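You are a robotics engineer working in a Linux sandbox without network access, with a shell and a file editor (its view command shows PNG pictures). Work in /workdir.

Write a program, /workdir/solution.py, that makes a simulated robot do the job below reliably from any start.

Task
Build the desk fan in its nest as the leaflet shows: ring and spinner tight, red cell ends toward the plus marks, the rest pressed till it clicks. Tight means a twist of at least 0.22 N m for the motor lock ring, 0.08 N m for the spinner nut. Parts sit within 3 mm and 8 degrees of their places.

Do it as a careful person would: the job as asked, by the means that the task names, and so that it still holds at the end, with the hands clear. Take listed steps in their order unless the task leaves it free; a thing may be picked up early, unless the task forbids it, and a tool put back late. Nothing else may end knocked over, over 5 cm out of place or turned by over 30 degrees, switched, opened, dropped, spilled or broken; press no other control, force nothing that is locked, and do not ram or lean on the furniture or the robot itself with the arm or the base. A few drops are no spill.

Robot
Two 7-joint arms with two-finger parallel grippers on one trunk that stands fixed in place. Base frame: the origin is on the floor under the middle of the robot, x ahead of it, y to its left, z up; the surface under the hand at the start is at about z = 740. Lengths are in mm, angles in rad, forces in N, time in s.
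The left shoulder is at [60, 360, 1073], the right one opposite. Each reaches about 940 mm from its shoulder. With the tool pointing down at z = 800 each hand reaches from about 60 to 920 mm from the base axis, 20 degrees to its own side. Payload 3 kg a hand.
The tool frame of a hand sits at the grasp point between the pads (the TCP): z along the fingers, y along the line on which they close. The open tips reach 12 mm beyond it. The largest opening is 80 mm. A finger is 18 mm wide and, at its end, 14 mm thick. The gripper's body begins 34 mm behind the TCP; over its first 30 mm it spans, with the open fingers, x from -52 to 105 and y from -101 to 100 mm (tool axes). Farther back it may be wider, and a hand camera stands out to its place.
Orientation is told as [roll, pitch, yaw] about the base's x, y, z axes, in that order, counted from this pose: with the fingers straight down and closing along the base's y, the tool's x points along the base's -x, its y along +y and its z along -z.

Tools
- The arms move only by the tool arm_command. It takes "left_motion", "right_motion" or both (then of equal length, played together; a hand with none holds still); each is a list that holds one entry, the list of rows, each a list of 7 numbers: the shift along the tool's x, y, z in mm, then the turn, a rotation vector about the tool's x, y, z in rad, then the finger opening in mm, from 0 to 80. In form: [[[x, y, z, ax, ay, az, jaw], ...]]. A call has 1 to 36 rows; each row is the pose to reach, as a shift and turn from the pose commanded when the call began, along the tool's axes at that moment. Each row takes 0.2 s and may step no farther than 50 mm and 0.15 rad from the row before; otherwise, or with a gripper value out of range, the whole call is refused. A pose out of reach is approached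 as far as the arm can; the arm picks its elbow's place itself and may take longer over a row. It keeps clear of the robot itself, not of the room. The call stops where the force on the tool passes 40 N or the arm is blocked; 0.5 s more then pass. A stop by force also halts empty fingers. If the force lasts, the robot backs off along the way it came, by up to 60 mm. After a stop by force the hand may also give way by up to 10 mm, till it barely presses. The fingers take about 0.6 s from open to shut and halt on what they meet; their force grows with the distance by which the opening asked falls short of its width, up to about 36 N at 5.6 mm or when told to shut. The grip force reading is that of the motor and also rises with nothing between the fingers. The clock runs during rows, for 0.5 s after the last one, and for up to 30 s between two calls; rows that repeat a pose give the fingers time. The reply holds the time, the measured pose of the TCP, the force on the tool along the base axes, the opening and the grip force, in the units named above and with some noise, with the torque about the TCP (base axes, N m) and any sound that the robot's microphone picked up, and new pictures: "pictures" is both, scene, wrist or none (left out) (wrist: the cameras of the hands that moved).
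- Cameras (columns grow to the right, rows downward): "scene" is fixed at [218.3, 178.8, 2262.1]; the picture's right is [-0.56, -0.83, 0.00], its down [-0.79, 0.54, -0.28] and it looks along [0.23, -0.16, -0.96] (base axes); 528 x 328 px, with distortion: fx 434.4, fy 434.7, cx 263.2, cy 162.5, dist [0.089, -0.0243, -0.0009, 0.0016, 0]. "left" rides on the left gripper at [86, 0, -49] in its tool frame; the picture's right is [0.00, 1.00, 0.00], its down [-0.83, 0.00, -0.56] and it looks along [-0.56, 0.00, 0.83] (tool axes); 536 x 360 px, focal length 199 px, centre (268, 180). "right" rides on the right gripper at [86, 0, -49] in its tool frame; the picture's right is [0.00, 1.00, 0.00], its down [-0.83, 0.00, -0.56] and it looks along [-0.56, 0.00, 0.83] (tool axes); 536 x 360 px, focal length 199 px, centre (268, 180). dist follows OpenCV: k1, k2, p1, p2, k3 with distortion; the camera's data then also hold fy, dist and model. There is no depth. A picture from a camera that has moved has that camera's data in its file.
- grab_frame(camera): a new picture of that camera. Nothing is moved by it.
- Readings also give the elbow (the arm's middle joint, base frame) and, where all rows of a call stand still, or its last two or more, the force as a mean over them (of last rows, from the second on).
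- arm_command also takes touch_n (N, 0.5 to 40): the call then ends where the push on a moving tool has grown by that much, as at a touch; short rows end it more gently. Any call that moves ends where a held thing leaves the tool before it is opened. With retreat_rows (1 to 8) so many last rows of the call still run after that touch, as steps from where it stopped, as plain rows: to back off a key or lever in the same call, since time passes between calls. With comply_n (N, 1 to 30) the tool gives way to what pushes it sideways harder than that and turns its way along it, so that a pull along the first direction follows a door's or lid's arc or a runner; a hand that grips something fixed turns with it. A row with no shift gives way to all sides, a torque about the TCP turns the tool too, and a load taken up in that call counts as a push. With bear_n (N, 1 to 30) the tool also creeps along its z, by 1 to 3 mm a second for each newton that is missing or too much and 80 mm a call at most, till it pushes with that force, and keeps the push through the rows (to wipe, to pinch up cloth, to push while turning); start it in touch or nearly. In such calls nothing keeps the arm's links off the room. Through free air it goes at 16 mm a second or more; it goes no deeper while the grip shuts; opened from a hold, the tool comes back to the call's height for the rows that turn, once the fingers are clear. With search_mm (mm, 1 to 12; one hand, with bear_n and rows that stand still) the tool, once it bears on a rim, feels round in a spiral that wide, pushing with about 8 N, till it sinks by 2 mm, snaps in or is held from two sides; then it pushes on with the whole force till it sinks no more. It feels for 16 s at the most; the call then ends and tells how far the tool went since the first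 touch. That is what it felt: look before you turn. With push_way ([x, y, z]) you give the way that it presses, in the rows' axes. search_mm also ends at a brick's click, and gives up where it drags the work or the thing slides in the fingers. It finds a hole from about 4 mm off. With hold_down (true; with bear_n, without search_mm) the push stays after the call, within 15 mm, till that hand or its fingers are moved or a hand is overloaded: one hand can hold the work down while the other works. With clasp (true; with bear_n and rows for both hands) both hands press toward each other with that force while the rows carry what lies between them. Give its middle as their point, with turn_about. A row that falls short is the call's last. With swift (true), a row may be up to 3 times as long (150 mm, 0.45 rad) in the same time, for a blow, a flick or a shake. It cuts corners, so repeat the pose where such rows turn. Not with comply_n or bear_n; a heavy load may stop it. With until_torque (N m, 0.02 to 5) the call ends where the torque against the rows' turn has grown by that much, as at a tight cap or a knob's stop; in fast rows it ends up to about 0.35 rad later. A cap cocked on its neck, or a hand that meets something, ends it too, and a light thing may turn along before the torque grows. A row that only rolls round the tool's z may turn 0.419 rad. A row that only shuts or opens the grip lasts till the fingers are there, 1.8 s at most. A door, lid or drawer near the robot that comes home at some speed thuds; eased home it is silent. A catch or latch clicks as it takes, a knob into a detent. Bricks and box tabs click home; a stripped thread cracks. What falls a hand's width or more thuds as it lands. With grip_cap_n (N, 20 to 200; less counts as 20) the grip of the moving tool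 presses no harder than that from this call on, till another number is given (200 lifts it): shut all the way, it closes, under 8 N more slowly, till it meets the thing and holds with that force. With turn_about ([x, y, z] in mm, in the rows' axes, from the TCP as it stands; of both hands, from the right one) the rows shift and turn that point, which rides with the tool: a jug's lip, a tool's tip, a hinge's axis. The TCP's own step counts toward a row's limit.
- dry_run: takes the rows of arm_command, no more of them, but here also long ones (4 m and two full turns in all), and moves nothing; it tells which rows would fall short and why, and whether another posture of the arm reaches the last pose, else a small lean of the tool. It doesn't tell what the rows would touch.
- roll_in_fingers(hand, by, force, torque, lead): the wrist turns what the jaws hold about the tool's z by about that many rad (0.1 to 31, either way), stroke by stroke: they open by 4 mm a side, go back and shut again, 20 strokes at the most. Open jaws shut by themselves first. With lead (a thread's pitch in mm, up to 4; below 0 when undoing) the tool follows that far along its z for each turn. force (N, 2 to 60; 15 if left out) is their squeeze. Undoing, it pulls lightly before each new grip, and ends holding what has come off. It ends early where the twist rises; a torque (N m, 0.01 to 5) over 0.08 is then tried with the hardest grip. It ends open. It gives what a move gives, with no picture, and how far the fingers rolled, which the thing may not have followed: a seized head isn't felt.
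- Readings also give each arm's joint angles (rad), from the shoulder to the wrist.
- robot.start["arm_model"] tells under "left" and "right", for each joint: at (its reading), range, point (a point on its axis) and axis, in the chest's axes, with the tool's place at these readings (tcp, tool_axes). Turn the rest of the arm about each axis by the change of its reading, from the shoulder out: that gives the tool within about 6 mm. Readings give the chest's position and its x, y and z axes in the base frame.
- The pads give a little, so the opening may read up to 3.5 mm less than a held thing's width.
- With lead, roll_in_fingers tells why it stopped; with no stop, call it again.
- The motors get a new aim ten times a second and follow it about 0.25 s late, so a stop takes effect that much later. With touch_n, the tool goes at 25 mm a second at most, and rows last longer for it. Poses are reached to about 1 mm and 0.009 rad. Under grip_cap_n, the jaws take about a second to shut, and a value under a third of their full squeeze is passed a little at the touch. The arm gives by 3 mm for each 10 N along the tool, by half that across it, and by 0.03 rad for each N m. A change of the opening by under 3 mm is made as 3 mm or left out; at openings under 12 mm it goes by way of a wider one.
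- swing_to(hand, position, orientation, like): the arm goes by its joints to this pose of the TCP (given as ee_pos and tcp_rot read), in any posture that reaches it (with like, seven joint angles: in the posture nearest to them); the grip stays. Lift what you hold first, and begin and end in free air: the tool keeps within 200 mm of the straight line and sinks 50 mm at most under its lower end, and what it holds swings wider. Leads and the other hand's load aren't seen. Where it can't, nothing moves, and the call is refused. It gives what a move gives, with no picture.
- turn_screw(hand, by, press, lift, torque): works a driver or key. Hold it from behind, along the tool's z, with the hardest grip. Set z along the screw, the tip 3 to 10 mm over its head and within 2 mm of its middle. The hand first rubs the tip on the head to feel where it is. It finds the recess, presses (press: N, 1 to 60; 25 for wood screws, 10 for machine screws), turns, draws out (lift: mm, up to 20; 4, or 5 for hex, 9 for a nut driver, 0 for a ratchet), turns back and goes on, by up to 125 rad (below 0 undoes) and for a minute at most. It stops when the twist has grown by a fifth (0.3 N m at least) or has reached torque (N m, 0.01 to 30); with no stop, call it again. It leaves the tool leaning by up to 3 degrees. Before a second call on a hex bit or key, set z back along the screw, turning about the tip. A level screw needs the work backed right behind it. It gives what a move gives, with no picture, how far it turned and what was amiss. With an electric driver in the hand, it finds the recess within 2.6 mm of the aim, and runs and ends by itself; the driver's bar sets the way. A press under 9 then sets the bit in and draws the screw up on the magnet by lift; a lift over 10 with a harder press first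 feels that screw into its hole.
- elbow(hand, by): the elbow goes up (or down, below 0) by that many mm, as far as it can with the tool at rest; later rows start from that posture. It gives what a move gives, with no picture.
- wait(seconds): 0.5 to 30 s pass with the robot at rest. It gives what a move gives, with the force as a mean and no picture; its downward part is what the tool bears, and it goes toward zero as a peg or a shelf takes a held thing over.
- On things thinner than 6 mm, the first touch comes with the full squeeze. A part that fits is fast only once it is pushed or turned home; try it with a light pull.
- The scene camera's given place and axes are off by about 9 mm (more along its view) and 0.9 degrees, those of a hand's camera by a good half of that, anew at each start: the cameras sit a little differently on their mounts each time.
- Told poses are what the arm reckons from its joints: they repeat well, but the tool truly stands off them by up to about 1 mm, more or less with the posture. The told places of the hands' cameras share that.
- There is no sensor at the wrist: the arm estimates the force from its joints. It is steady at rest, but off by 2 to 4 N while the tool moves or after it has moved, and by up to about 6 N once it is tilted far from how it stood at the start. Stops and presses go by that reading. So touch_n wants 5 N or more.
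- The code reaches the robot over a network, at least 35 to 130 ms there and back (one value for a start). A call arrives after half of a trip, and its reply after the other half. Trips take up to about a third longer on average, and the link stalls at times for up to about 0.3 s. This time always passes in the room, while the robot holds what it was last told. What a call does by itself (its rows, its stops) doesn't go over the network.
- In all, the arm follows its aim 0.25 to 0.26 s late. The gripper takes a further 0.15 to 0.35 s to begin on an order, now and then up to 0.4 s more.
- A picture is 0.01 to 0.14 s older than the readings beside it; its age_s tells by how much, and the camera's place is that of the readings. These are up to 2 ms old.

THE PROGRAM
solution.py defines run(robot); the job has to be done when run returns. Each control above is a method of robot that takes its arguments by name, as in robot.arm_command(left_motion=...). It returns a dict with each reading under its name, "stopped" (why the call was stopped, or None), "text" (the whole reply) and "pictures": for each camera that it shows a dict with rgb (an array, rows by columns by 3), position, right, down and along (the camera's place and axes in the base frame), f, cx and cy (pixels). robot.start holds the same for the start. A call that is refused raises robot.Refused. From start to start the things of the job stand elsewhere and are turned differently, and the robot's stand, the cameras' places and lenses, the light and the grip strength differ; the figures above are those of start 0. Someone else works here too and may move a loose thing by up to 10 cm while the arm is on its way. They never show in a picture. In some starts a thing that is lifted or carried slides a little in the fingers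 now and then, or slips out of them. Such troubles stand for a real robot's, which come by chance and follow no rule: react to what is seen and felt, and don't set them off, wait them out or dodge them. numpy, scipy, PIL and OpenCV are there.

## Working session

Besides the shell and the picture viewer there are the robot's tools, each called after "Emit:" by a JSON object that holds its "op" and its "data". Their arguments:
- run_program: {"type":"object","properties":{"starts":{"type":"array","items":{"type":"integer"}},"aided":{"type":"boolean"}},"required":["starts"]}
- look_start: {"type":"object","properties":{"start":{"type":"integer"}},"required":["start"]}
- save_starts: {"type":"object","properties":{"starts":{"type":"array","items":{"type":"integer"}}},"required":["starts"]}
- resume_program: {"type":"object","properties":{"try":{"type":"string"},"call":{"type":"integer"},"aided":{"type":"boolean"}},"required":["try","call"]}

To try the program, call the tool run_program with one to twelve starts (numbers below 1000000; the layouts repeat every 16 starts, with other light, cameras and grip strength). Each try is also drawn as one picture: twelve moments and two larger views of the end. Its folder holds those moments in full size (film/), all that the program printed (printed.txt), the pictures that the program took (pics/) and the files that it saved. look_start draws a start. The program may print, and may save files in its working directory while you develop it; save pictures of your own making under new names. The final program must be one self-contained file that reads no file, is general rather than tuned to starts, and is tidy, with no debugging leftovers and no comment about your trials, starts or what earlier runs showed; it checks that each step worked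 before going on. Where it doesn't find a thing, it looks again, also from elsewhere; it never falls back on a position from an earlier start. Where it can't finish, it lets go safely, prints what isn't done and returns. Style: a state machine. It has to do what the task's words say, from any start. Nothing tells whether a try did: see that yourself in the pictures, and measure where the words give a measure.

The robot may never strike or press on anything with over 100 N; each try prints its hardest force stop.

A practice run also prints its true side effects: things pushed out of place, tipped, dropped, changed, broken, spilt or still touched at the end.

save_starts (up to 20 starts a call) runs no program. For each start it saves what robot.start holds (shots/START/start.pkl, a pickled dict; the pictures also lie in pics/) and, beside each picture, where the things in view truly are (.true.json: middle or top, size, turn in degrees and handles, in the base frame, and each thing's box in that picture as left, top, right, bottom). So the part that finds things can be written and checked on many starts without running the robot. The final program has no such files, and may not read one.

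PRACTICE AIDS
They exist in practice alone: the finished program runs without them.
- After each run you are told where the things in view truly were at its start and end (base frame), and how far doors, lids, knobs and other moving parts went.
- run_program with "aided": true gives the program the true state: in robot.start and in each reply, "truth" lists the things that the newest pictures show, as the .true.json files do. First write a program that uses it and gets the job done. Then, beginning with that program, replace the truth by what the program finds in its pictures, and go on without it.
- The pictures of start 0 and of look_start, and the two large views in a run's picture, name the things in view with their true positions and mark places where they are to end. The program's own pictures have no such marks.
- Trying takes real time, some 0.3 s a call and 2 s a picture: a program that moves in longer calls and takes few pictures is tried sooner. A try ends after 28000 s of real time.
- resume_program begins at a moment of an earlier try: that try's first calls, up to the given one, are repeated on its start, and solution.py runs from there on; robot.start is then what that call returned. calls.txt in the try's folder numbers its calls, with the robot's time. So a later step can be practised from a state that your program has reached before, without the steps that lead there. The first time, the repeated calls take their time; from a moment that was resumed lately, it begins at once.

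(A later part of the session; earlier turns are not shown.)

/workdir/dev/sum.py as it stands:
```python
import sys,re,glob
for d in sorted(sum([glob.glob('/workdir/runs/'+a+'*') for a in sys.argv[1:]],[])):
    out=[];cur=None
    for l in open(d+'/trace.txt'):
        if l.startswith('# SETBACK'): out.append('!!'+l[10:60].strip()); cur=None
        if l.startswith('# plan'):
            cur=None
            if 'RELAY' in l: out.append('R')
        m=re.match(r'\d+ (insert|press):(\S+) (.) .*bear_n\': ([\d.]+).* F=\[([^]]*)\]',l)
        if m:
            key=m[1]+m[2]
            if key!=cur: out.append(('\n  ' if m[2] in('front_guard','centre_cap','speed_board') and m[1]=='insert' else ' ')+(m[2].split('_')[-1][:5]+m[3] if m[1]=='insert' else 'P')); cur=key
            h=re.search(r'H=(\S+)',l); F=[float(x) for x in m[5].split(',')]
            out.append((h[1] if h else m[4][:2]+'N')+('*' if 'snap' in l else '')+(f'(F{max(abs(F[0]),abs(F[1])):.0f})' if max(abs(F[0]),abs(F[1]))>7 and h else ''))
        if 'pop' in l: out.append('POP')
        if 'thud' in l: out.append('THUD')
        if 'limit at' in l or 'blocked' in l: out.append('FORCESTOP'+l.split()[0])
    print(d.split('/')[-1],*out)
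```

Emit:
{"op": "run_program", "data": {"starts": [153,154,155,156,157,158,159,160,161,162,163,164]}}

```text
start 153: the program ran to its end; ended at 1035 s after 435 calls; force stops 0; side effects: none; picture: runs/033_start153/film.png
truly, at the start (base frame, mm): fan motor middle [425.0, 284.0, 769.0], turned 172.0 degrees; fan propeller middle [609.0, -114.0, 750.0], turned -72.0 degrees; front guard middle [614.0, 356.0, 763.0], turned 180.0 degrees; speed board middle [629.0, -283.0, 756.0], turned 70.0 degrees; motor lock ring middle [452.0, -113.0, 750.0], turned 51.0 degrees; spinner nut middle [301.0, -192.0, 747.0], turned 172.0 degrees; centre cap middle [330.0, 214.0, 745.0], turned 79.0 degrees; retaining cap middle [363.0, 432.0, 746.0], turned -15.0 degrees; retaining cap middle [412.0, -20.0, 746.0], turned -159.0 degrees; retaining cap middle [422.0, 413.0, 746.0], turned -41.0 degrees; retaining cap middle [473.0, 302.0, 746.0], turned 162.0 degrees; battery cell middle [655.0, 13.0, 749.0], turned -101.0 degrees; battery cell middle [383.0, -312.0, 749.0], turned 172.0 degrees; foot cover middle [499.0, 494.0, 750.0], turned 169.0 degrees; speed knob middle [344.0, 328.0, 748.0], turned 35.0 degrees; desk fan cell holder middle [465.0, -215.0, 745.0], turned -90.0 degrees
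truly, at the end (base frame, mm): fan propeller middle [536.0, 127.0, 788.0], turned -57.0 degrees; front guard middle [535.0, 129.0, 809.0], turned 180.0 degrees; speed board middle [411.0, 130.0, 771.0], turned 90.0 degrees; motor lock ring middle [535.0, 130.0, 766.0], turned 47.0 degrees; centre cap middle [535.0, 129.0, 832.0], turned 34.0 degrees; retaining cap middle [473.0, 68.0, 797.0], turned -166.0 degrees; retaining cap middle [596.0, 68.0, 797.0], turned -145.0 degrees; retaining cap middle [474.0, 191.0, 797.0], turned -72.0 degrees; retaining cap middle [597.0, 191.0, 797.0], turned 147.0 degrees; foot cover middle [411.0, 130.0, 766.0], turned 90.0 degrees; speed knob middle [411.0, 130.0, 784.0], turned 21.0 degrees
The fan is built.
clock 1035.5 calls 435

start 154: the program ran to its end; ended at 1240 s after 523 calls; force stops 0; side effects: none; picture: runs/033_start154/film.png
truly, at the start (base frame, mm): fan motor middle [418.0, -44.0, 769.0], turned -61.0 degrees; fan propeller middle [767.0, -171.0, 750.0], turned 170.0 degrees; front guard middle [692.0, 234.0, 763.0], turned 96.0 degrees; speed board middle [472.0, -133.0, 756.0], turned -3.0 degrees; motor lock ring middle [415.0, 69.0, 750.0], turned 27.0 degrees; spinner nut middle [566.0, -229.0, 747.0], turned 154.0 degrees; centre cap middle [398.0, 185.0, 745.0], turned -4.0 degrees; retaining cap middle [451.0, 390.0, 746.0], turned -26.0 degrees; retaining cap middle [382.0, 7.0, 746.0], turned -119.0 degrees; retaining cap middle [495.0, -193.0, 746.0], turned -51.0 degrees; retaining cap middle [544.0, 253.0, 746.0], turned 17.0 degrees; battery cell middle [786.0, -350.0, 749.0], turned -60.0 degrees; battery cell middle [420.0, -310.0, 749.0], turned 46.0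 degrees; foot cover middle [648.0, 386.0, 750.0], turned 9.0 degrees; speed knob middle [651.0, 495.0, 748.0], turned 52.0 degrees; desk fan cell holder middle [565.0, -315.0, 745.0], turned -90.0 degrees
truly, at the end (base frame, mm): fan propeller middle [633.0, 29.0, 788.0], turned -177.0 degrees; front guard middle [635.0, 29.0, 809.0], turned 90.0 degrees; motor lock ring middle [635.0, 29.0, 766.0], turned 20.0 degrees; centre cap middle [635.0, 29.0, 832.0], turned -4.0 degrees; retaining cap middle [573.0, -32.0, 797.0], turned -71.0 degrees; retaining cap middle [696.0, -32.0, 797.0], turned -36.0 degrees; retaining cap middle [697.0, 91.0, 797.0], turned -12.0 degrees; foot cover middle [511.0, 30.0, 766.0], turned -90.0 degrees; speed knob middle [512.0, 30.0, 784.0], turned 6.0 degrees; desk fan cell holder middle [565.0, -315.0, 745.0], turned -90.0 degrees
retaining cap: it is not where it was seen
The fan is built.
clock 1240.1 calls 523

start 155: the program ran to its end; ended at 1082 s after 455 calls; force stops 0; side effects: none; picture: runs/033_start155/film.png
truly, at the start (base frame, mm): fan motor middle [693.0, -275.0, 769.0], turned -31.0 degrees; fan propeller middle [862.0, -260.0, 750.0], turned 117.0 degrees; front guard middle [663.0, 295.0, 763.0], turned -84.0 degrees; speed board middle [705.0, -140.0, 756.0], turned -93.0 degrees; motor lock ring middle [541.0, -203.0, 750.0], turned 149.0 degrees; spinner nut middle [463.0, -85.0, 747.0], turned 142.0 degrees; centre cap middle [683.0, 488.0, 745.0], turned -108.0 degrees; retaining cap middle [445.0, -31.0, 746.0], turned 16.0 degrees; retaining cap middle [517.0, 193.0, 746.0], turned -125.0 degrees; retaining cap middle [467.0, 225.0, 746.0], turned 17.0 degrees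; retaining cap middle [817.0, 80.0, 746.0], turned -135.0 degrees; battery cell middle [619.0, -206.0, 749.0], turned 105.0 degrees; battery cell middle [509.0, -301.0, 749.0], turned 56.0 degrees; foot cover middle [531.0, 366.0, 750.0], turned -90.0 degrees; speed knob middle [450.0, 86.0, 748.0], turned -135.0 degrees; desk fan cell holder middle [615.0, -315.0, 745.0], turned -90.0 degrees
truly, at the end (base frame, mm): fan propeller middle [684.0, 29.0, 788.0], turned 178.0 degrees; front guard middle [686.0, 29.0, 809.0], turned -90.0 degrees; speed board middle [562.0, 29.0, 771.0], turned -90.0 degrees; motor lock ring middle [686.0, 29.0, 766.0], turned 124.0 degrees; spinner nut middle [686.0, 29.0, 806.0], turned 146.0 degrees; centre cap middle [686.0, 29.0, 832.0], turned -153.0 degrees; retaining cap middle [747.0, -32.0, 797.0], turned 1.0 degrees; retaining cap middle [624.0, -32.0, 797.0], turned 4.0 degrees; foot cover middle [562.0, 29.0, 766.0], turned -90.0 degrees; speed knob middle [562.0, 29.0, 784.0], turned -135.0 degrees; desk fan cell holder middle [615.0, -315.0, 745.0], turned -90.0 degrees
The fan is built.
clock 1081.7 calls 455

start 156: the program ran to its end; ended at 1183 s after 494 calls; force stops 0; side effects: none; picture: runs/033_start156/film.png
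truly, at the start (base frame, mm): fan motor middle [373.0, 239.0, 769.0], turned 147.0 degrees; fan propeller middle [643.0, -38.0, 750.0], turned -77.0 degrees; front guard middle [646.0, 389.0, 763.0], turned 7.0 degrees; speed board middle [375.0, -157.0, 756.0], turned 81.0 degrees; motor lock ring middle [474.0, -290.0, 750.0], turned 48.0 degrees; spinner nut middle [411.0, 25.0, 747.0], turned 1.0 degrees; centre cap middle [467.0, 424.0, 745.0], turned -80.0 degrees; retaining cap middle [468.0, 615.0, 746.0], turned -166.0 degrees; retaining cap middle [361.0, 123.0, 746.0], turned 68.0 degrees; retaining cap middle [360.0, 8.0, 746.0], turned 40.0 degrees; retaining cap middle [453.0, 562.0, 746.0], turned -43.0 degrees; battery cell middle [475.0, -4.0, 749.0], turned -49.0 degrees; battery cell middle [449.0, -82.0, 749.0], turned 150.0 degrees; foot cover middle [632.0, 552.0, 750.0], turned 160.0 degrees; speed knob middle [458.0, 349.0, 748.0], turned 134.0 degrees; desk fan body middle [548.0, 180.0, 773.0], turned -90.0 degrees
truly, at the end (base frame, mm): fan propeller middle [587.0, 177.0, 788.0], turned -62.0 degrees; front guard middle [586.0, 181.0, 809.0], turned 0.0 degrees; motor lock ring middle [586.0, 181.0, 766.0], turned 62.0 degrees; retaining cap middle [647.0, 242.0, 797.0], turned 98.0 degrees; foot cover middle [462.0, 181.0, 766.0], turned 90.0 degrees; speed knob middle [462.0, 181.0, 784.0], turned 119.0 degrees
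front guard: it meets something above its place
retaining cap: the part slipped out of the fingers
The fan is built.
clock 1182.6 calls 494

start 157: the program ran to its end; ended at 1083 s after 461 calls; force stops 0; side effects: none; picture: runs/033_start157/film.png
truly, at the start (base frame, mm): fan motor middle [527.0, 28.0, 769.0], turned 44.0 degrees; fan propeller middle [755.0, -139.0, 750.0], turned -79.0 degrees; front guard middle [807.0, 325.0, 763.0], turned -3.0 degrees; speed board middle [864.0, -186.0, 756.0], turned -102.0 degrees; motor lock ring middle [768.0, -360.0, 750.0], turned -18.0 degrees; spinner nut middle [587.0, -174.0, 747.0], turned -104.0 degrees; centre cap middle [562.0, 358.0, 745.0], turned -10.0 degrees; retaining cap middle [655.0, -108.0, 746.0], turned 60.0 degrees; retaining cap middle [677.0, 288.0, 746.0], turned 110.0 degrees; retaining cap middle [620.0, -76.0, 746.0], turned 178.0 degrees; retaining cap middle [583.0, 228.0, 746.0], turned 175.0 degrees; battery cell middle [556.0, -345.0, 749.0], turned -97.0 degrees; battery cell middle [816.0, -272.0, 749.0], turned 93.0 degrees; foot cover middle [792.0, 501.0, 750.0], turned -150.0 degrees; speed knob middle [521.0, 156.0, 748.0], turned -105.0 degrees; desk fan body middle [698.0, 80.0, 773.0], turned -90.0 degrees
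truly, at the end (base frame, mm): fan propeller middle [737.0, 77.0, 788.0], turned -63.0 degrees; front guard middle [736.0, 79.0, 809.0], turned 0.0 degrees; speed board middle [612.0, 79.0, 771.0], turned -90.0 degrees; motor lock ring middle [736.0, 79.0, 766.0], turned -24.0 degrees; retaining cap middle [797.0, 18.0, 797.0], turned 45.0 degrees; retaining cap middle [797.0, 141.0, 797.0], turned 109.0 degrees; retaining cap middle [674.0, 18.0, 797.0], turned -167.0 degrees; retaining cap middle [674.0, 141.0, 797.0], turned 171.0 degrees; foot cover middle [612.0, 80.0, 766.0], turned -90.0 degrees; speed knob middle [612.0, 79.0, 784.0], turned -105.0 degrees
The fan is built.
clock 1082.7 calls 461

start 158: the program ran to its end; ended at 1093 s after 446 calls; force stops 0; side effects: none; picture: runs/033_start158/film.png
truly, at the start (base frame, mm): fan motor middle [724.0, -381.0, 769.0], turned 32.0 degrees; fan propeller middle [847.0, -213.0, 750.0], turned 84.0 degrees; front guard middle [731.0, 274.0, 763.0], turned -179.0 degrees; speed board middle [521.0, -292.0, 756.0], turned -118.0 degrees; motor lock ring middle [453.0, -64.0, 750.0], turned 118.0 degrees; spinner nut middle [595.0, -123.0, 747.0], turned 159.0 degrees; centre cap middle [553.0, 203.0, 745.0], turned 62.0 degrees; retaining cap middle [836.0, 5.0, 746.0], turned -174.0 degrees; retaining cap middle [547.0, 263.0, 746.0], turned 37.0 degrees; retaining cap middle [490.0, 3.0, 746.0], turned -17.0 degrees; retaining cap middle [459.0, 111.0, 746.0], turned 40.0 degrees; battery cell middle [511.0, -149.0, 749.0], turned -44.0 degrees; battery cell middle [801.0, -341.0, 749.0], turned -62.0 degrees; foot cover middle [596.0, 452.0, 750.0], turned -40.0 degrees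; speed knob middle [492.0, 234.0, 748.0], turned -118.0 degrees; desk fan cell holder middle [615.0, -315.0, 745.0], turned -90.0 degrees
truly, at the end (base frame, mm): fan propeller middle [682.0, 31.0, 788.0], turned 128.0 degrees; front guard middle [685.0, 29.0, 809.0], turned 180.0 degrees; motor lock ring middle [685.0, 29.0, 766.0], turned 121.0 degrees; centre cap middle [685.0, 29.0, 832.0], turned 46.0 degrees; retaining cap middle [747.0, 90.0, 797.0], turned -158.0 degrees; retaining cap middle [623.0, -32.0, 797.0], turned 8.0 degrees; retaining cap middle [746.0, -33.0, 797.0], turned -32.0 degrees; retaining cap middle [624.0, 91.0, 797.0], turned 38.0 degrees; foot cover middle [561.0, 29.0, 766.0], turned -90.0 degrees; speed knob middle [561.0, 29.0, 784.0], turned -134.0 degrees; desk fan cell holder middle [615.0, -315.0, 745.0], turned -90.0 degrees
The fan is built.
clock 1093.0 calls 446

start 159: the program ran to its end; ended at 1065 s after 462 calls; force stops 0; side effects: none; picture: runs/033_start159/film.png
truly, at the start (base frame, mm): fan motor middle [487.0, 119.0, 769.0], turned -81.0 degrees; fan propeller middle [576.0, -185.0, 750.0], turned 70.0 degrees; front guard middle [695.0, 255.0, 763.0], turned -87.0 degrees; speed board middle [846.0, -180.0, 756.0], turned 118.0 degrees; motor lock ring middle [781.0, -291.0, 750.0], turned 0.0 degrees; spinner nut middle [480.0, -396.0, 747.0], turned 20.0 degrees; centre cap middle [560.0, 309.0, 745.0], turned -58.0 degrees; retaining cap middle [831.0, 194.0, 746.0], turned -146.0 degrees; retaining cap middle [483.0, -39.0, 746.0], turned -172.0 degrees; retaining cap middle [499.0, 256.0, 746.0], turned -167.0 degrees; retaining cap middle [461.0, 235.0, 746.0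], turned -61.0 degrees; battery cell middle [491.0, -308.0, 749.0], turned 157.0 degrees; battery cell middle [545.0, -403.0, 749.0], turned -123.0 degrees; foot cover middle [707.0, 454.0, 750.0], turned -24.0 degrees; speed knob middle [573.0, 181.0, 748.0], turned 80.0 degrees; desk fan body middle [648.0, 30.0, 773.0], turned -90.0 degrees
truly, at the end (base frame, mm): fan propeller middle [684.0, 34.0, 788.0], turned 86.0 degrees; front guard middle [685.0, 31.0, 809.0], turned -90.0 degrees; speed board middle [561.0, 31.0, 771.0], turned 90.0 degrees; motor lock ring middle [685.0, 31.0, 766.0], turned 14.0 degrees; spinner nut middle [685.0, 31.0, 806.0], turned 53.0 degrees; centre cap middle [685.0, 31.0, 832.0], turned -73.0 degrees; retaining cap middle [747.0, -31.0, 797.0], turned 165.0 degrees; retaining cap middle [624.0, -31.0, 797.0], turned -76.0 degrees; foot cover middle [561.0, 30.0, 766.0], turned -90.0 degrees; speed knob middle [561.0, 31.0, 784.0], turned 25.0 degrees; desk fan cell holder middle [615.0, -315.0, 745.0], turned -90.0 degrees
The fan is built.
clock 1065.0 calls 462

start 160: the program ran to its end; ended at 1131 s after 474 calls; force stops 0; side effects: none; picture: runs/033_start160/film.png
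truly, at the start (base frame, mm): fan motor middle [481.0, -200.0, 769.0], turned -37.0 degrees; fan propeller middle [781.0, -308.0, 750.0], turned -28.0 degrees; front guard middle [743.0, 258.0, 763.0], turned -1.0 degrees; speed board middle [515.0, -441.0, 756.0], turned -13.0 degrees; motor lock ring middle [473.0, 69.0, 750.0], turned 131.0 degrees; spinner nut middle [549.0, -358.0, 747.0], turned 152.0 degrees; centre cap middle [477.0, 180.0, 745.0], turned -65.0 degrees; retaining cap middle [511.0, -25.0, 746.0], turned -92.0 degrees; retaining cap middle [586.0, 197.0, 746.0], turned 98.0 degrees; retaining cap middle [637.0, -156.0, 746.0], turned -41.0 degrees; retaining cap middle [569.0, 269.0, 746.0], turned -85.0 degrees; battery cell middle [685.0, -173.0, 749.0], turned -89.0 degrees; battery cell middle [452.0, -63.0, 749.0], turned -47.0 degrees; foot cover middle [628.0, 484.0, 750.0], turned -102.0 degrees; speed knob middle [625.0, 308.0, 748.0], turned -134.0 degrees; desk fan cell holder middle [615.0, -315.0, 745.0], turned -90.0 degrees
truly, at the end (base frame, mm): fan propeller middle [688.0, 29.0, 788.0], turned 1.0 degrees; front guard middle [685.0, 29.0, 809.0], turned 0.0 degrees; centre cap middle [685.0, 29.0, 832.0], turned -64.0 degrees; retaining cap middle [746.0, -33.0, 797.0], turned -40.0 degrees; retaining cap middle [623.0, -32.0, 797.0], turned -105.0 degrees; foot cover middle [561.0, 29.0, 766.0], turned -90.0 degrees; speed knob middle [561.0, 29.0, 784.0], turned -165.0 degrees; desk fan cell holder middle [615.0, -315.0, 745.0], turned -90.0 degrees
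retaining cap: it is not where it was seen
The fan is built.
clock 1130.7 calls 474

start 161: the program ran to its end; ended at 1151 s after 473 calls; force stops 0; side effects: none; picture: runs/033_start161/film.png
truly, at the start (base frame, mm): fan motor middle [772.0, 66.0, 769.0], turned -24.0 degrees; fan propeller middle [690.0, -89.0, 750.0], turned -167.0 degrees; front guard middle [715.0, 393.0, 763.0], turned 18.0 degrees; speed board middle [465.0, -181.0, 756.0], turned -74.0 degrees; motor lock ring middle [811.0, -125.0, 750.0], turned -109.0 degrees; spinner nut middle [518.0, -119.0, 747.0], turned -62.0 degrees; centre cap middle [543.0, 615.0, 745.0], turned -66.0 degrees; retaining cap middle [568.0, 463.0, 746.0], turned 109.0 degrees; retaining cap middle [421.0, 207.0, 746.0], turned -1.0 degrees; retaining cap middle [495.0, 424.0, 746.0], turned -135.0 degrees; retaining cap middle [421.0, 13.0, 746.0], turned 161.0 degrees; battery cell middle [652.0, -275.0, 749.0], turned -104.0 degrees; battery cell middle [525.0, -26.0, 749.0], turned -19.0 degrees; foot cover middle [477.0, 527.0, 750.0], turned -174.0 degrees; speed knob middle [409.0, 373.0, 748.0], turned 116.0 degrees; desk fan body middle [598.0, 130.0, 773.0], turned -90.0 degrees
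truly, at the end (base frame, mm): fan propeller middle [633.0, 128.0, 788.0], turned -152.0 degrees; front guard middle [636.0, 129.0, 809.0], turned 0.0 degrees; motor lock ring middle [635.0, 129.0, 766.0], turned -101.0 degrees; retaining cap middle [574.0, 68.0, 797.0], turned 63.0 degrees; foot cover middle [511.0, 129.0, 766.0], turned 90.0 degrees; speed knob middle [512.0, 129.0, 784.0], turned 85.0 degrees
front guard: it is not where it was seen
front guard: the part slipped out of the fingers
The fan is built.
clock 1151.3 calls 473

start 162: the program ran to its end; ended at 1084 s after 444 calls; force stops 0; side effects: none; picture: runs/033_start162/film.png
truly, at the start (base frame, mm): fan motor middle [493.0, -249.0, 769.0], turned -58.0 degrees; fan propeller middle [731.0, -146.0, 750.0], turned -19.0 degrees; front guard middle [638.0, 311.0, 763.0], turned -83.0 degrees; speed board middle [759.0, -304.0, 756.0], turned -28.0 degrees; motor lock ring middle [498.0, -128.0, 750.0], turned 37.0 degrees; spinner nut middle [420.0, -102.0, 747.0], turned 152.0 degrees; centre cap middle [418.0, 392.0, 745.0], turned 155.0 degrees; retaining cap middle [456.0, 317.0, 746.0], turned 174.0 degrees; retaining cap middle [748.0, 294.0, 746.0], turned 164.0 degrees; retaining cap middle [619.0, -89.0, 746.0], turned 26.0 degrees; retaining cap middle [518.0, 231.0, 746.0], turned -104.0 degrees; battery cell middle [483.0, -393.0, 749.0], turned -30.0 degrees; battery cell middle [439.0, -299.0, 749.0], turned -82.0 degrees; foot cover middle [632.0, 519.0, 750.0], turned -111.0 degrees; speed knob middle [512.0, 284.0, 748.0], turned -72.0 degrees; desk fan body middle [598.0, 80.0, 773.0], turned -90.0 degrees
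truly, at the end (base frame, mm): fan propeller middle [638.0, 79.0, 788.0], turned -4.0 degrees; front guard middle [636.0, 79.0, 809.0], turned -90.0 degrees; motor lock ring middle [636.0, 79.0, 766.0], turned 32.0 degrees; centre cap middle [636.0, 79.0, 832.0], turned 124.0 degrees; retaining cap middle [574.0, 18.0, 797.0], turned 144.0 degrees; retaining cap middle [697.0, 141.0, 797.0], turned 179.0 degrees; retaining cap middle [697.0, 18.0, 797.0], turned 27.0 degrees; retaining cap middle [574.0, 141.0, 797.0], turned -104.0 degrees; foot cover middle [512.0, 79.0, 766.0], turned -90.0 degrees; speed knob middle [512.0, 79.0, 784.0], turned -87.0 degrees
battery cell: it is not where it was seen
The fan is built.
clock 1084.0 calls 444

start 163: the program ran to its end; ended at 1165 s after 495 calls; force stops 0; side effects: none; picture: runs/033_start163/film.png
truly, at the start (base frame, mm): fan motor middle [584.0, -191.0, 769.0], turned 47.0 degrees; fan propeller middle [853.0, -239.0, 750.0], turned -10.0 degrees; front guard middle [781.0, 219.0, 763.0], turned 85.0 degrees; speed board middle [892.0, -356.0, 756.0], turned 59.0 degrees; motor lock ring middle [505.0, -222.0, 750.0], turned 90.0 degrees; spinner nut middle [734.0, -416.0, 747.0], turned -26.0 degrees; centre cap middle [589.0, 182.0, 745.0], turned 112.0 degrees; retaining cap middle [651.0, 209.0, 746.0], turned -37.0 degrees; retaining cap middle [855.0, 99.0, 746.0], turned 172.0 degrees; retaining cap middle [513.0, 172.0, 746.0], turned -36.0 degrees; retaining cap middle [509.0, 25.0, 746.0], turned -150.0 degrees; battery cell middle [522.0, -132.0, 749.0], turned 61.0 degrees; battery cell middle [604.0, -290.0, 749.0], turned -92.0 degrees; foot cover middle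 [757.0, 446.0, 750.0], turned -73.0 degrees; speed knob middle [544.0, 235.0, 748.0], turned 44.0 degrees; desk fan body middle [698.0, -20.0, 773.0], turned -90.0 degrees
truly, at the end (base frame, mm): fan propeller middle [738.0, -20.0, 788.0], turned 19.0 degrees; front guard middle [736.0, -21.0, 809.0], turned 90.0 degrees; motor lock ring middle [736.0, -21.0, 766.0], turned 90.0 degrees; spinner nut middle [736.0, -21.0, 806.0], turned 33.0 degrees; centre cap middle [736.0, -21.0, 832.0], turned 97.0 degrees; retaining cap middle [674.0, 41.0, 797.0], turned -53.0 degrees; retaining cap middle [797.0, 41.0, 797.0], turned 157.0 degrees; retaining cap middle [674.0, -82.0, 797.0], turned -53.0 degrees; retaining cap middle [797.0, -82.0, 797.0], turned -166.0 degrees; foot cover middle [612.0, -21.0, 766.0], turned -90.0 degrees; speed knob middle [612.0, -20.0, 784.0], turned 28.0 degrees
spinner nut: it is not where it was seen
The fan is built.
clock 1164.8 calls 495

start 164: the program ran to its end; ended at 1166 s after 517 calls; force stops 0; side effects: none; picture: runs/033_start164/film.png
truly, at the start (base frame, mm): fan motor middle [465.0, -244.0, 769.0], turned 104.0 degrees; fan propeller middle [655.0, -251.0, 750.0], turned -90.0 degrees; front guard middle [566.0, 212.0, 763.0], turned -82.0 degrees; speed board middle [778.0, -325.0, 756.0], turned 37.0 degrees; motor lock ring middle [592.0, -461.0, 750.0], turned -83.0 degrees; spinner nut middle [378.0, -336.0, 747.0], turned 53.0 degrees; centre cap middle [439.0, 225.0, 745.0], turned -46.0 degrees; retaining cap middle [350.0, 38.0, 746.0], turned 111.0 degrees; retaining cap middle [389.0, -167.0, 746.0], turned -139.0 degrees; retaining cap middle [357.0, 92.0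, 746.0], turned 72.0 degrees; retaining cap middle [685.0, 326.0, 746.0], turned 17.0 degrees; battery cell middle [746.0, -164.0, 749.0], turned -97.0 degrees; battery cell middle [426.0, -464.0, 749.0], turned -115.0 degrees; foot cover middle [505.0, 411.0, 750.0], turned 155.0 degrees; speed knob middle [352.0, 149.0, 748.0], turned 42.0 degrees; desk fan body middle [548.0, -20.0, 773.0], turned -90.0 degrees
truly, at the end (base frame, mm): fan propeller middle [586.0, -24.0, 788.0], turned -76.0 degrees; front guard middle [586.0, -21.0, 809.0], turned -90.0 degrees; speed board middle [462.0, -20.0, 771.0], turned 90.0 degrees; motor lock ring middle [586.0, -20.0, 766.0], turned -57.0 degrees; retaining cap middle [647.0, -82.0, 797.0], turned -124.0 degrees; retaining cap middle [524.0, -82.0, 797.0], turned 72.0 degrees; foot cover middle [462.0, -20.0, 766.0], turned 90.0 degrees; desk fan cell holder middle [515.0, -365.0, 745.0], turned -90.0 degrees
front guard: it is not where it was seen
The fan is built.
clock 1165.8 calls 517
```

```bash
cd /workdir; cp -r src src_old5; python3 dev/sum.py 033 | sed 's/  P 8N//g; s/  */ /g' | cut -c1-260; grep -h "# sight" runs/033*/trace.txt | tr '\n' ' '
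```

```text
033_start153 motorr -0.1 -0.1 ringr 4.1 propel -0.1 -0.1 nutl 6.1 
 guardl -0.1 -0.1 capl -1.0* capl -0.7 -2.0* capl -1.0* capl -0.6* 
 capr 1.4 0.3* cellr 5.9 22N* celll 3.9* 
 boardr -0.4 -0.4 coverl 0.9 30N* knobr 0.3 0.0 25N*
033_start154 motorr -0.2 -0.2 ringl 4.0 proper 0.2 0.2 nutr 5.5 
 guardl -0.1 -0.2 !!approach it is not where it was seen capl -0.6* capl -1.8* capl 0.0 -1.0* capl -0.7* 
 capl 0.9 -0.1* R celll 5.5* cellr 5.6* 
 boardl -0.2 -0.2 coverl 0.4 30N* knobl 0.3 -1.0*
033_start155 motorr 11.6 11.3 ringr 5.7 proper -0.1 -0.1 nutr 5.1 
 guardl -0.2 -0.2 capl 0.3 -1.1* capr -0.4* capl 0.3 0.1 13N* capl 0.0 0.0 13N* 
 capl -0.2 -1.4* cellr 5.5* R celll 6.3 22N* 
 boardr -0.3 -0.4 coverl 0.8 30N* knobl 0.5 -0.0 25N*
033_start156 motorr 5.3 -0.1(F8) ringr 3.8 proper 5.7 -0.3 nutr 5.7 
 guardl 17.1 !!insert it meets something above its place 
 guardl -0.4 -0.5 capl -1.0* capl -0.7 -2.5* capl -0.2* !!carry the part slipped out of the fingers capl -0.2 -0.9* 
 capl -0.8* celll 6.1 22N* celll 5.4* 
 boardl -0.1 -0.1 coverl 1.3 30N* knobl 0.3 0.1 25N*
033_start157 motorl -0.3 -0.3 R ringl 4.5 proper 12.5 -0.0 nutl 5.7 
 guardl -0.1 -0.2 capl 1.5 -0.2* capl -1.2 -2.6* capl -1.3 -2.3* capl 0.5 -0.5* 
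 capl 1.3 0.3* cellr 5.6 22N* cellr 6.0* 
 boardr 5.5 5.5 5.7 5.7 -0.5 -0.6 coverl 0.9 30N* knobl 8.1 0.3 25N*
033_start158 motorr -0.5 -0.6 ringl 4.2 proper -0.0 -0.1 nutr 5.4 
 guardl 0.1 -0.0 R capl -0.8* capr -0.1 -1.9* capl -0.4* capl -0.0 -0.0 13N* 
 capr -0.5* cellr 5.7* cellr 5.4* 
 boardr -0.3 -0.3 coverl 0.8 30N* knobl 0.3 0.1 25N*
033_start159 motorr 11.4 11.0 ringr 4.0 proper -0.3 -0.4 nutr 5.0 
 guardl -0.0 -0.0 capl 0.1 -1.5* capr -0.4 -1.5* capl -0.6* capl 0.5 -0.8* 
 capl 1.1 0.2* cellr 12.4 12.4 12.4 11.9 9.5* cellr 5.9* 
 boardr -0.5 -0.5 coverl 0.8 30N* knobr 9.2 10.7 10.7 10.8 10.6 2.0 0.6*
033_start160 motorr 12.9 11.0 3.4 ringl 4.6 proper -0.3 -0.3 nutr 5.6 
 guardl -0.1 -0.2 capl 0.3 0.1 13N* capr 0.2 -0.9* capl 0.5 -0.6* !!approach it is not where it was seen capl 0.2 -0.8* 
 capl 0.2 -0.6* cellr 5.6 22N* cellr 5.7* 
 boardr 0.1 0.0 coverl 1.1 30N* knobl 7.4 -0.3*
033_start161 motorl -0.1 -0.2 ringr 4.5 proper -0.3 -0.3 nutr 6.0 !!approach it is not where it was seen !!carry the part slipped out of the fingers 
 guardl -0.1 -0.2 capl 0.0 -1.0* capl 0.6 -1.6* capl 0.2 -1.0* capl -0.7* 
 capl -0.3* R cellr 5.9* cellr 5.4* 
 boardl 4.6 -0.2 coverl 1.2 30N* knobl 0.1 -1.1*
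033_start162 motorr -0.1 -0.2 ringl 3.8 proper 26.5 26.1 nutl 5.2 
 guardl 1.9 1.9 capl -0.6 -1.9* capl -0.9 -2.1* capl 0.1 -1.0* capl 0.4 -0.7* 
 capl -0.2* !!approach it is not where it was seen celll 5.0* cellr 6.4 22N* 
 boardr -0.2 -0.3 coverl 1.0 30N* knobl 0.6 -0.6*
033_start163 motorr -0.3 -0.5 ringr 4.1 proper 0.1 0.1 !!approach it is not where it was seen nutr 5.0 
 guardl 0.1 0.1 R capl -0.4 -1.4* capr -0.3 -1.5* capl -0.0 -0.9* capl -0.2 -1.3* 
 capr 0.7 -0.4* R cellr 5.2* cellr 5.6* 
 boardr -0.2 -0.2 coverl 0.6 30N* knobl 8.3 8.3 0.6 -0.6*
033_start164 motorr 11.1 0.2 ringr 4.4 proper -0.1 -0.1 nutl 5.6 !!approach it is not where it was seen 
 guardl 0.1 -0.1 capl 0.2 -0.7* capl 0.1 -0.9* capl 0.1 -0.8* capl 0.6 -0.4* 
 capl 0.3 -0.7* R cellr 6.0 22N* cellr 11.9 14.0 12.5(F8) 9.4 22N* 
 boardr 6.0 8.6 5.8 -0.1 -0.1 coverl 1.1 30N* knobr 8.0 8.0 8.6 8.5 8.7 8.7 7.1 6.7 25N*
# sight 3.8 0.005 # sight 3.96 -0.007 # sight 4.05 0.003 # sight 3.38 0.0 # sight 3.97 -0.002 # sight 4.1 0.003 # sight 4.13 0.007 # sight 3.9 -0.001 # sight 2.91 -0.002 # sight 4.07 0.011 # sight 3.94 -0.003 # sight 3.73 -0.009 
```

```bash
cd /workdir; python3 - <<'E'
import re,glob,numpy as np
P=lambda l: np.array(eval(re.search(r' p=(\[.*?\])',l).group(1)))
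for f in sorted(glob.glob('/workdir/runs/0[123]*_*/trace.txt')):
    L=[l for l in open(f)]; fan=None; grip=None
    for i,l in enumerate(L):
        m=re.match(r'# (?:cal|fan) \w+ \[\s*([-\d.]+)\s+([-\d.]+)',l)
        if m: fan=np.array([float(m[1]),float(m[2])])
        if re.match(r'\d+ (pick|take_out):',l): grip=l
        if 'left the tool' in l and grip:
            t=lambda l: float(re.search(r't=([\d.]+)',l).group(1))
            print(f[14:26],l.split()[1],l.split()[2],'dt',round(t(l)-t(grip),1),'moved',np.round(P(l)-P(grip)),'from hub',np.round(P(l)[:2]-fan),re.search(r'row \d+',l).group(0),'of',re.search(r'n=(\d+)',l).group(1))
E
```

```text
Traceback (most recent call last):
  File "<stdin>", line 11, in <module>
TypeError: unsupported operand type(s) for -: 'float' and 'NoneType'
```

```bash
cd /workdir; ls; wc -l src/*; cat dev/build.sh; diff -r src src_old5 && echo same
```

```text
dev
pics
runs
shots
solution.py
src
src_old1
src_old2
src_old3
src_old4
src_old5
start0
tmp
   90 src/p1_head.py
  160 src/p1k_kit.py
   45 src/p1s_steps.py
  203 src/p2_arm.py
   21 src/p3_map.py
  287 src/p4_plan.py
  186 src/p6_view.py
  184 src/p7_find.py
   53 src/p8_table.py
  445 src/p9_job.py
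 1674 total
cd /workdir; cat src/p*.py "$@" > solution.py; python3 -m pyflakes solution.py 2>/dev/null | head; python3 -c "import solution"
same
```

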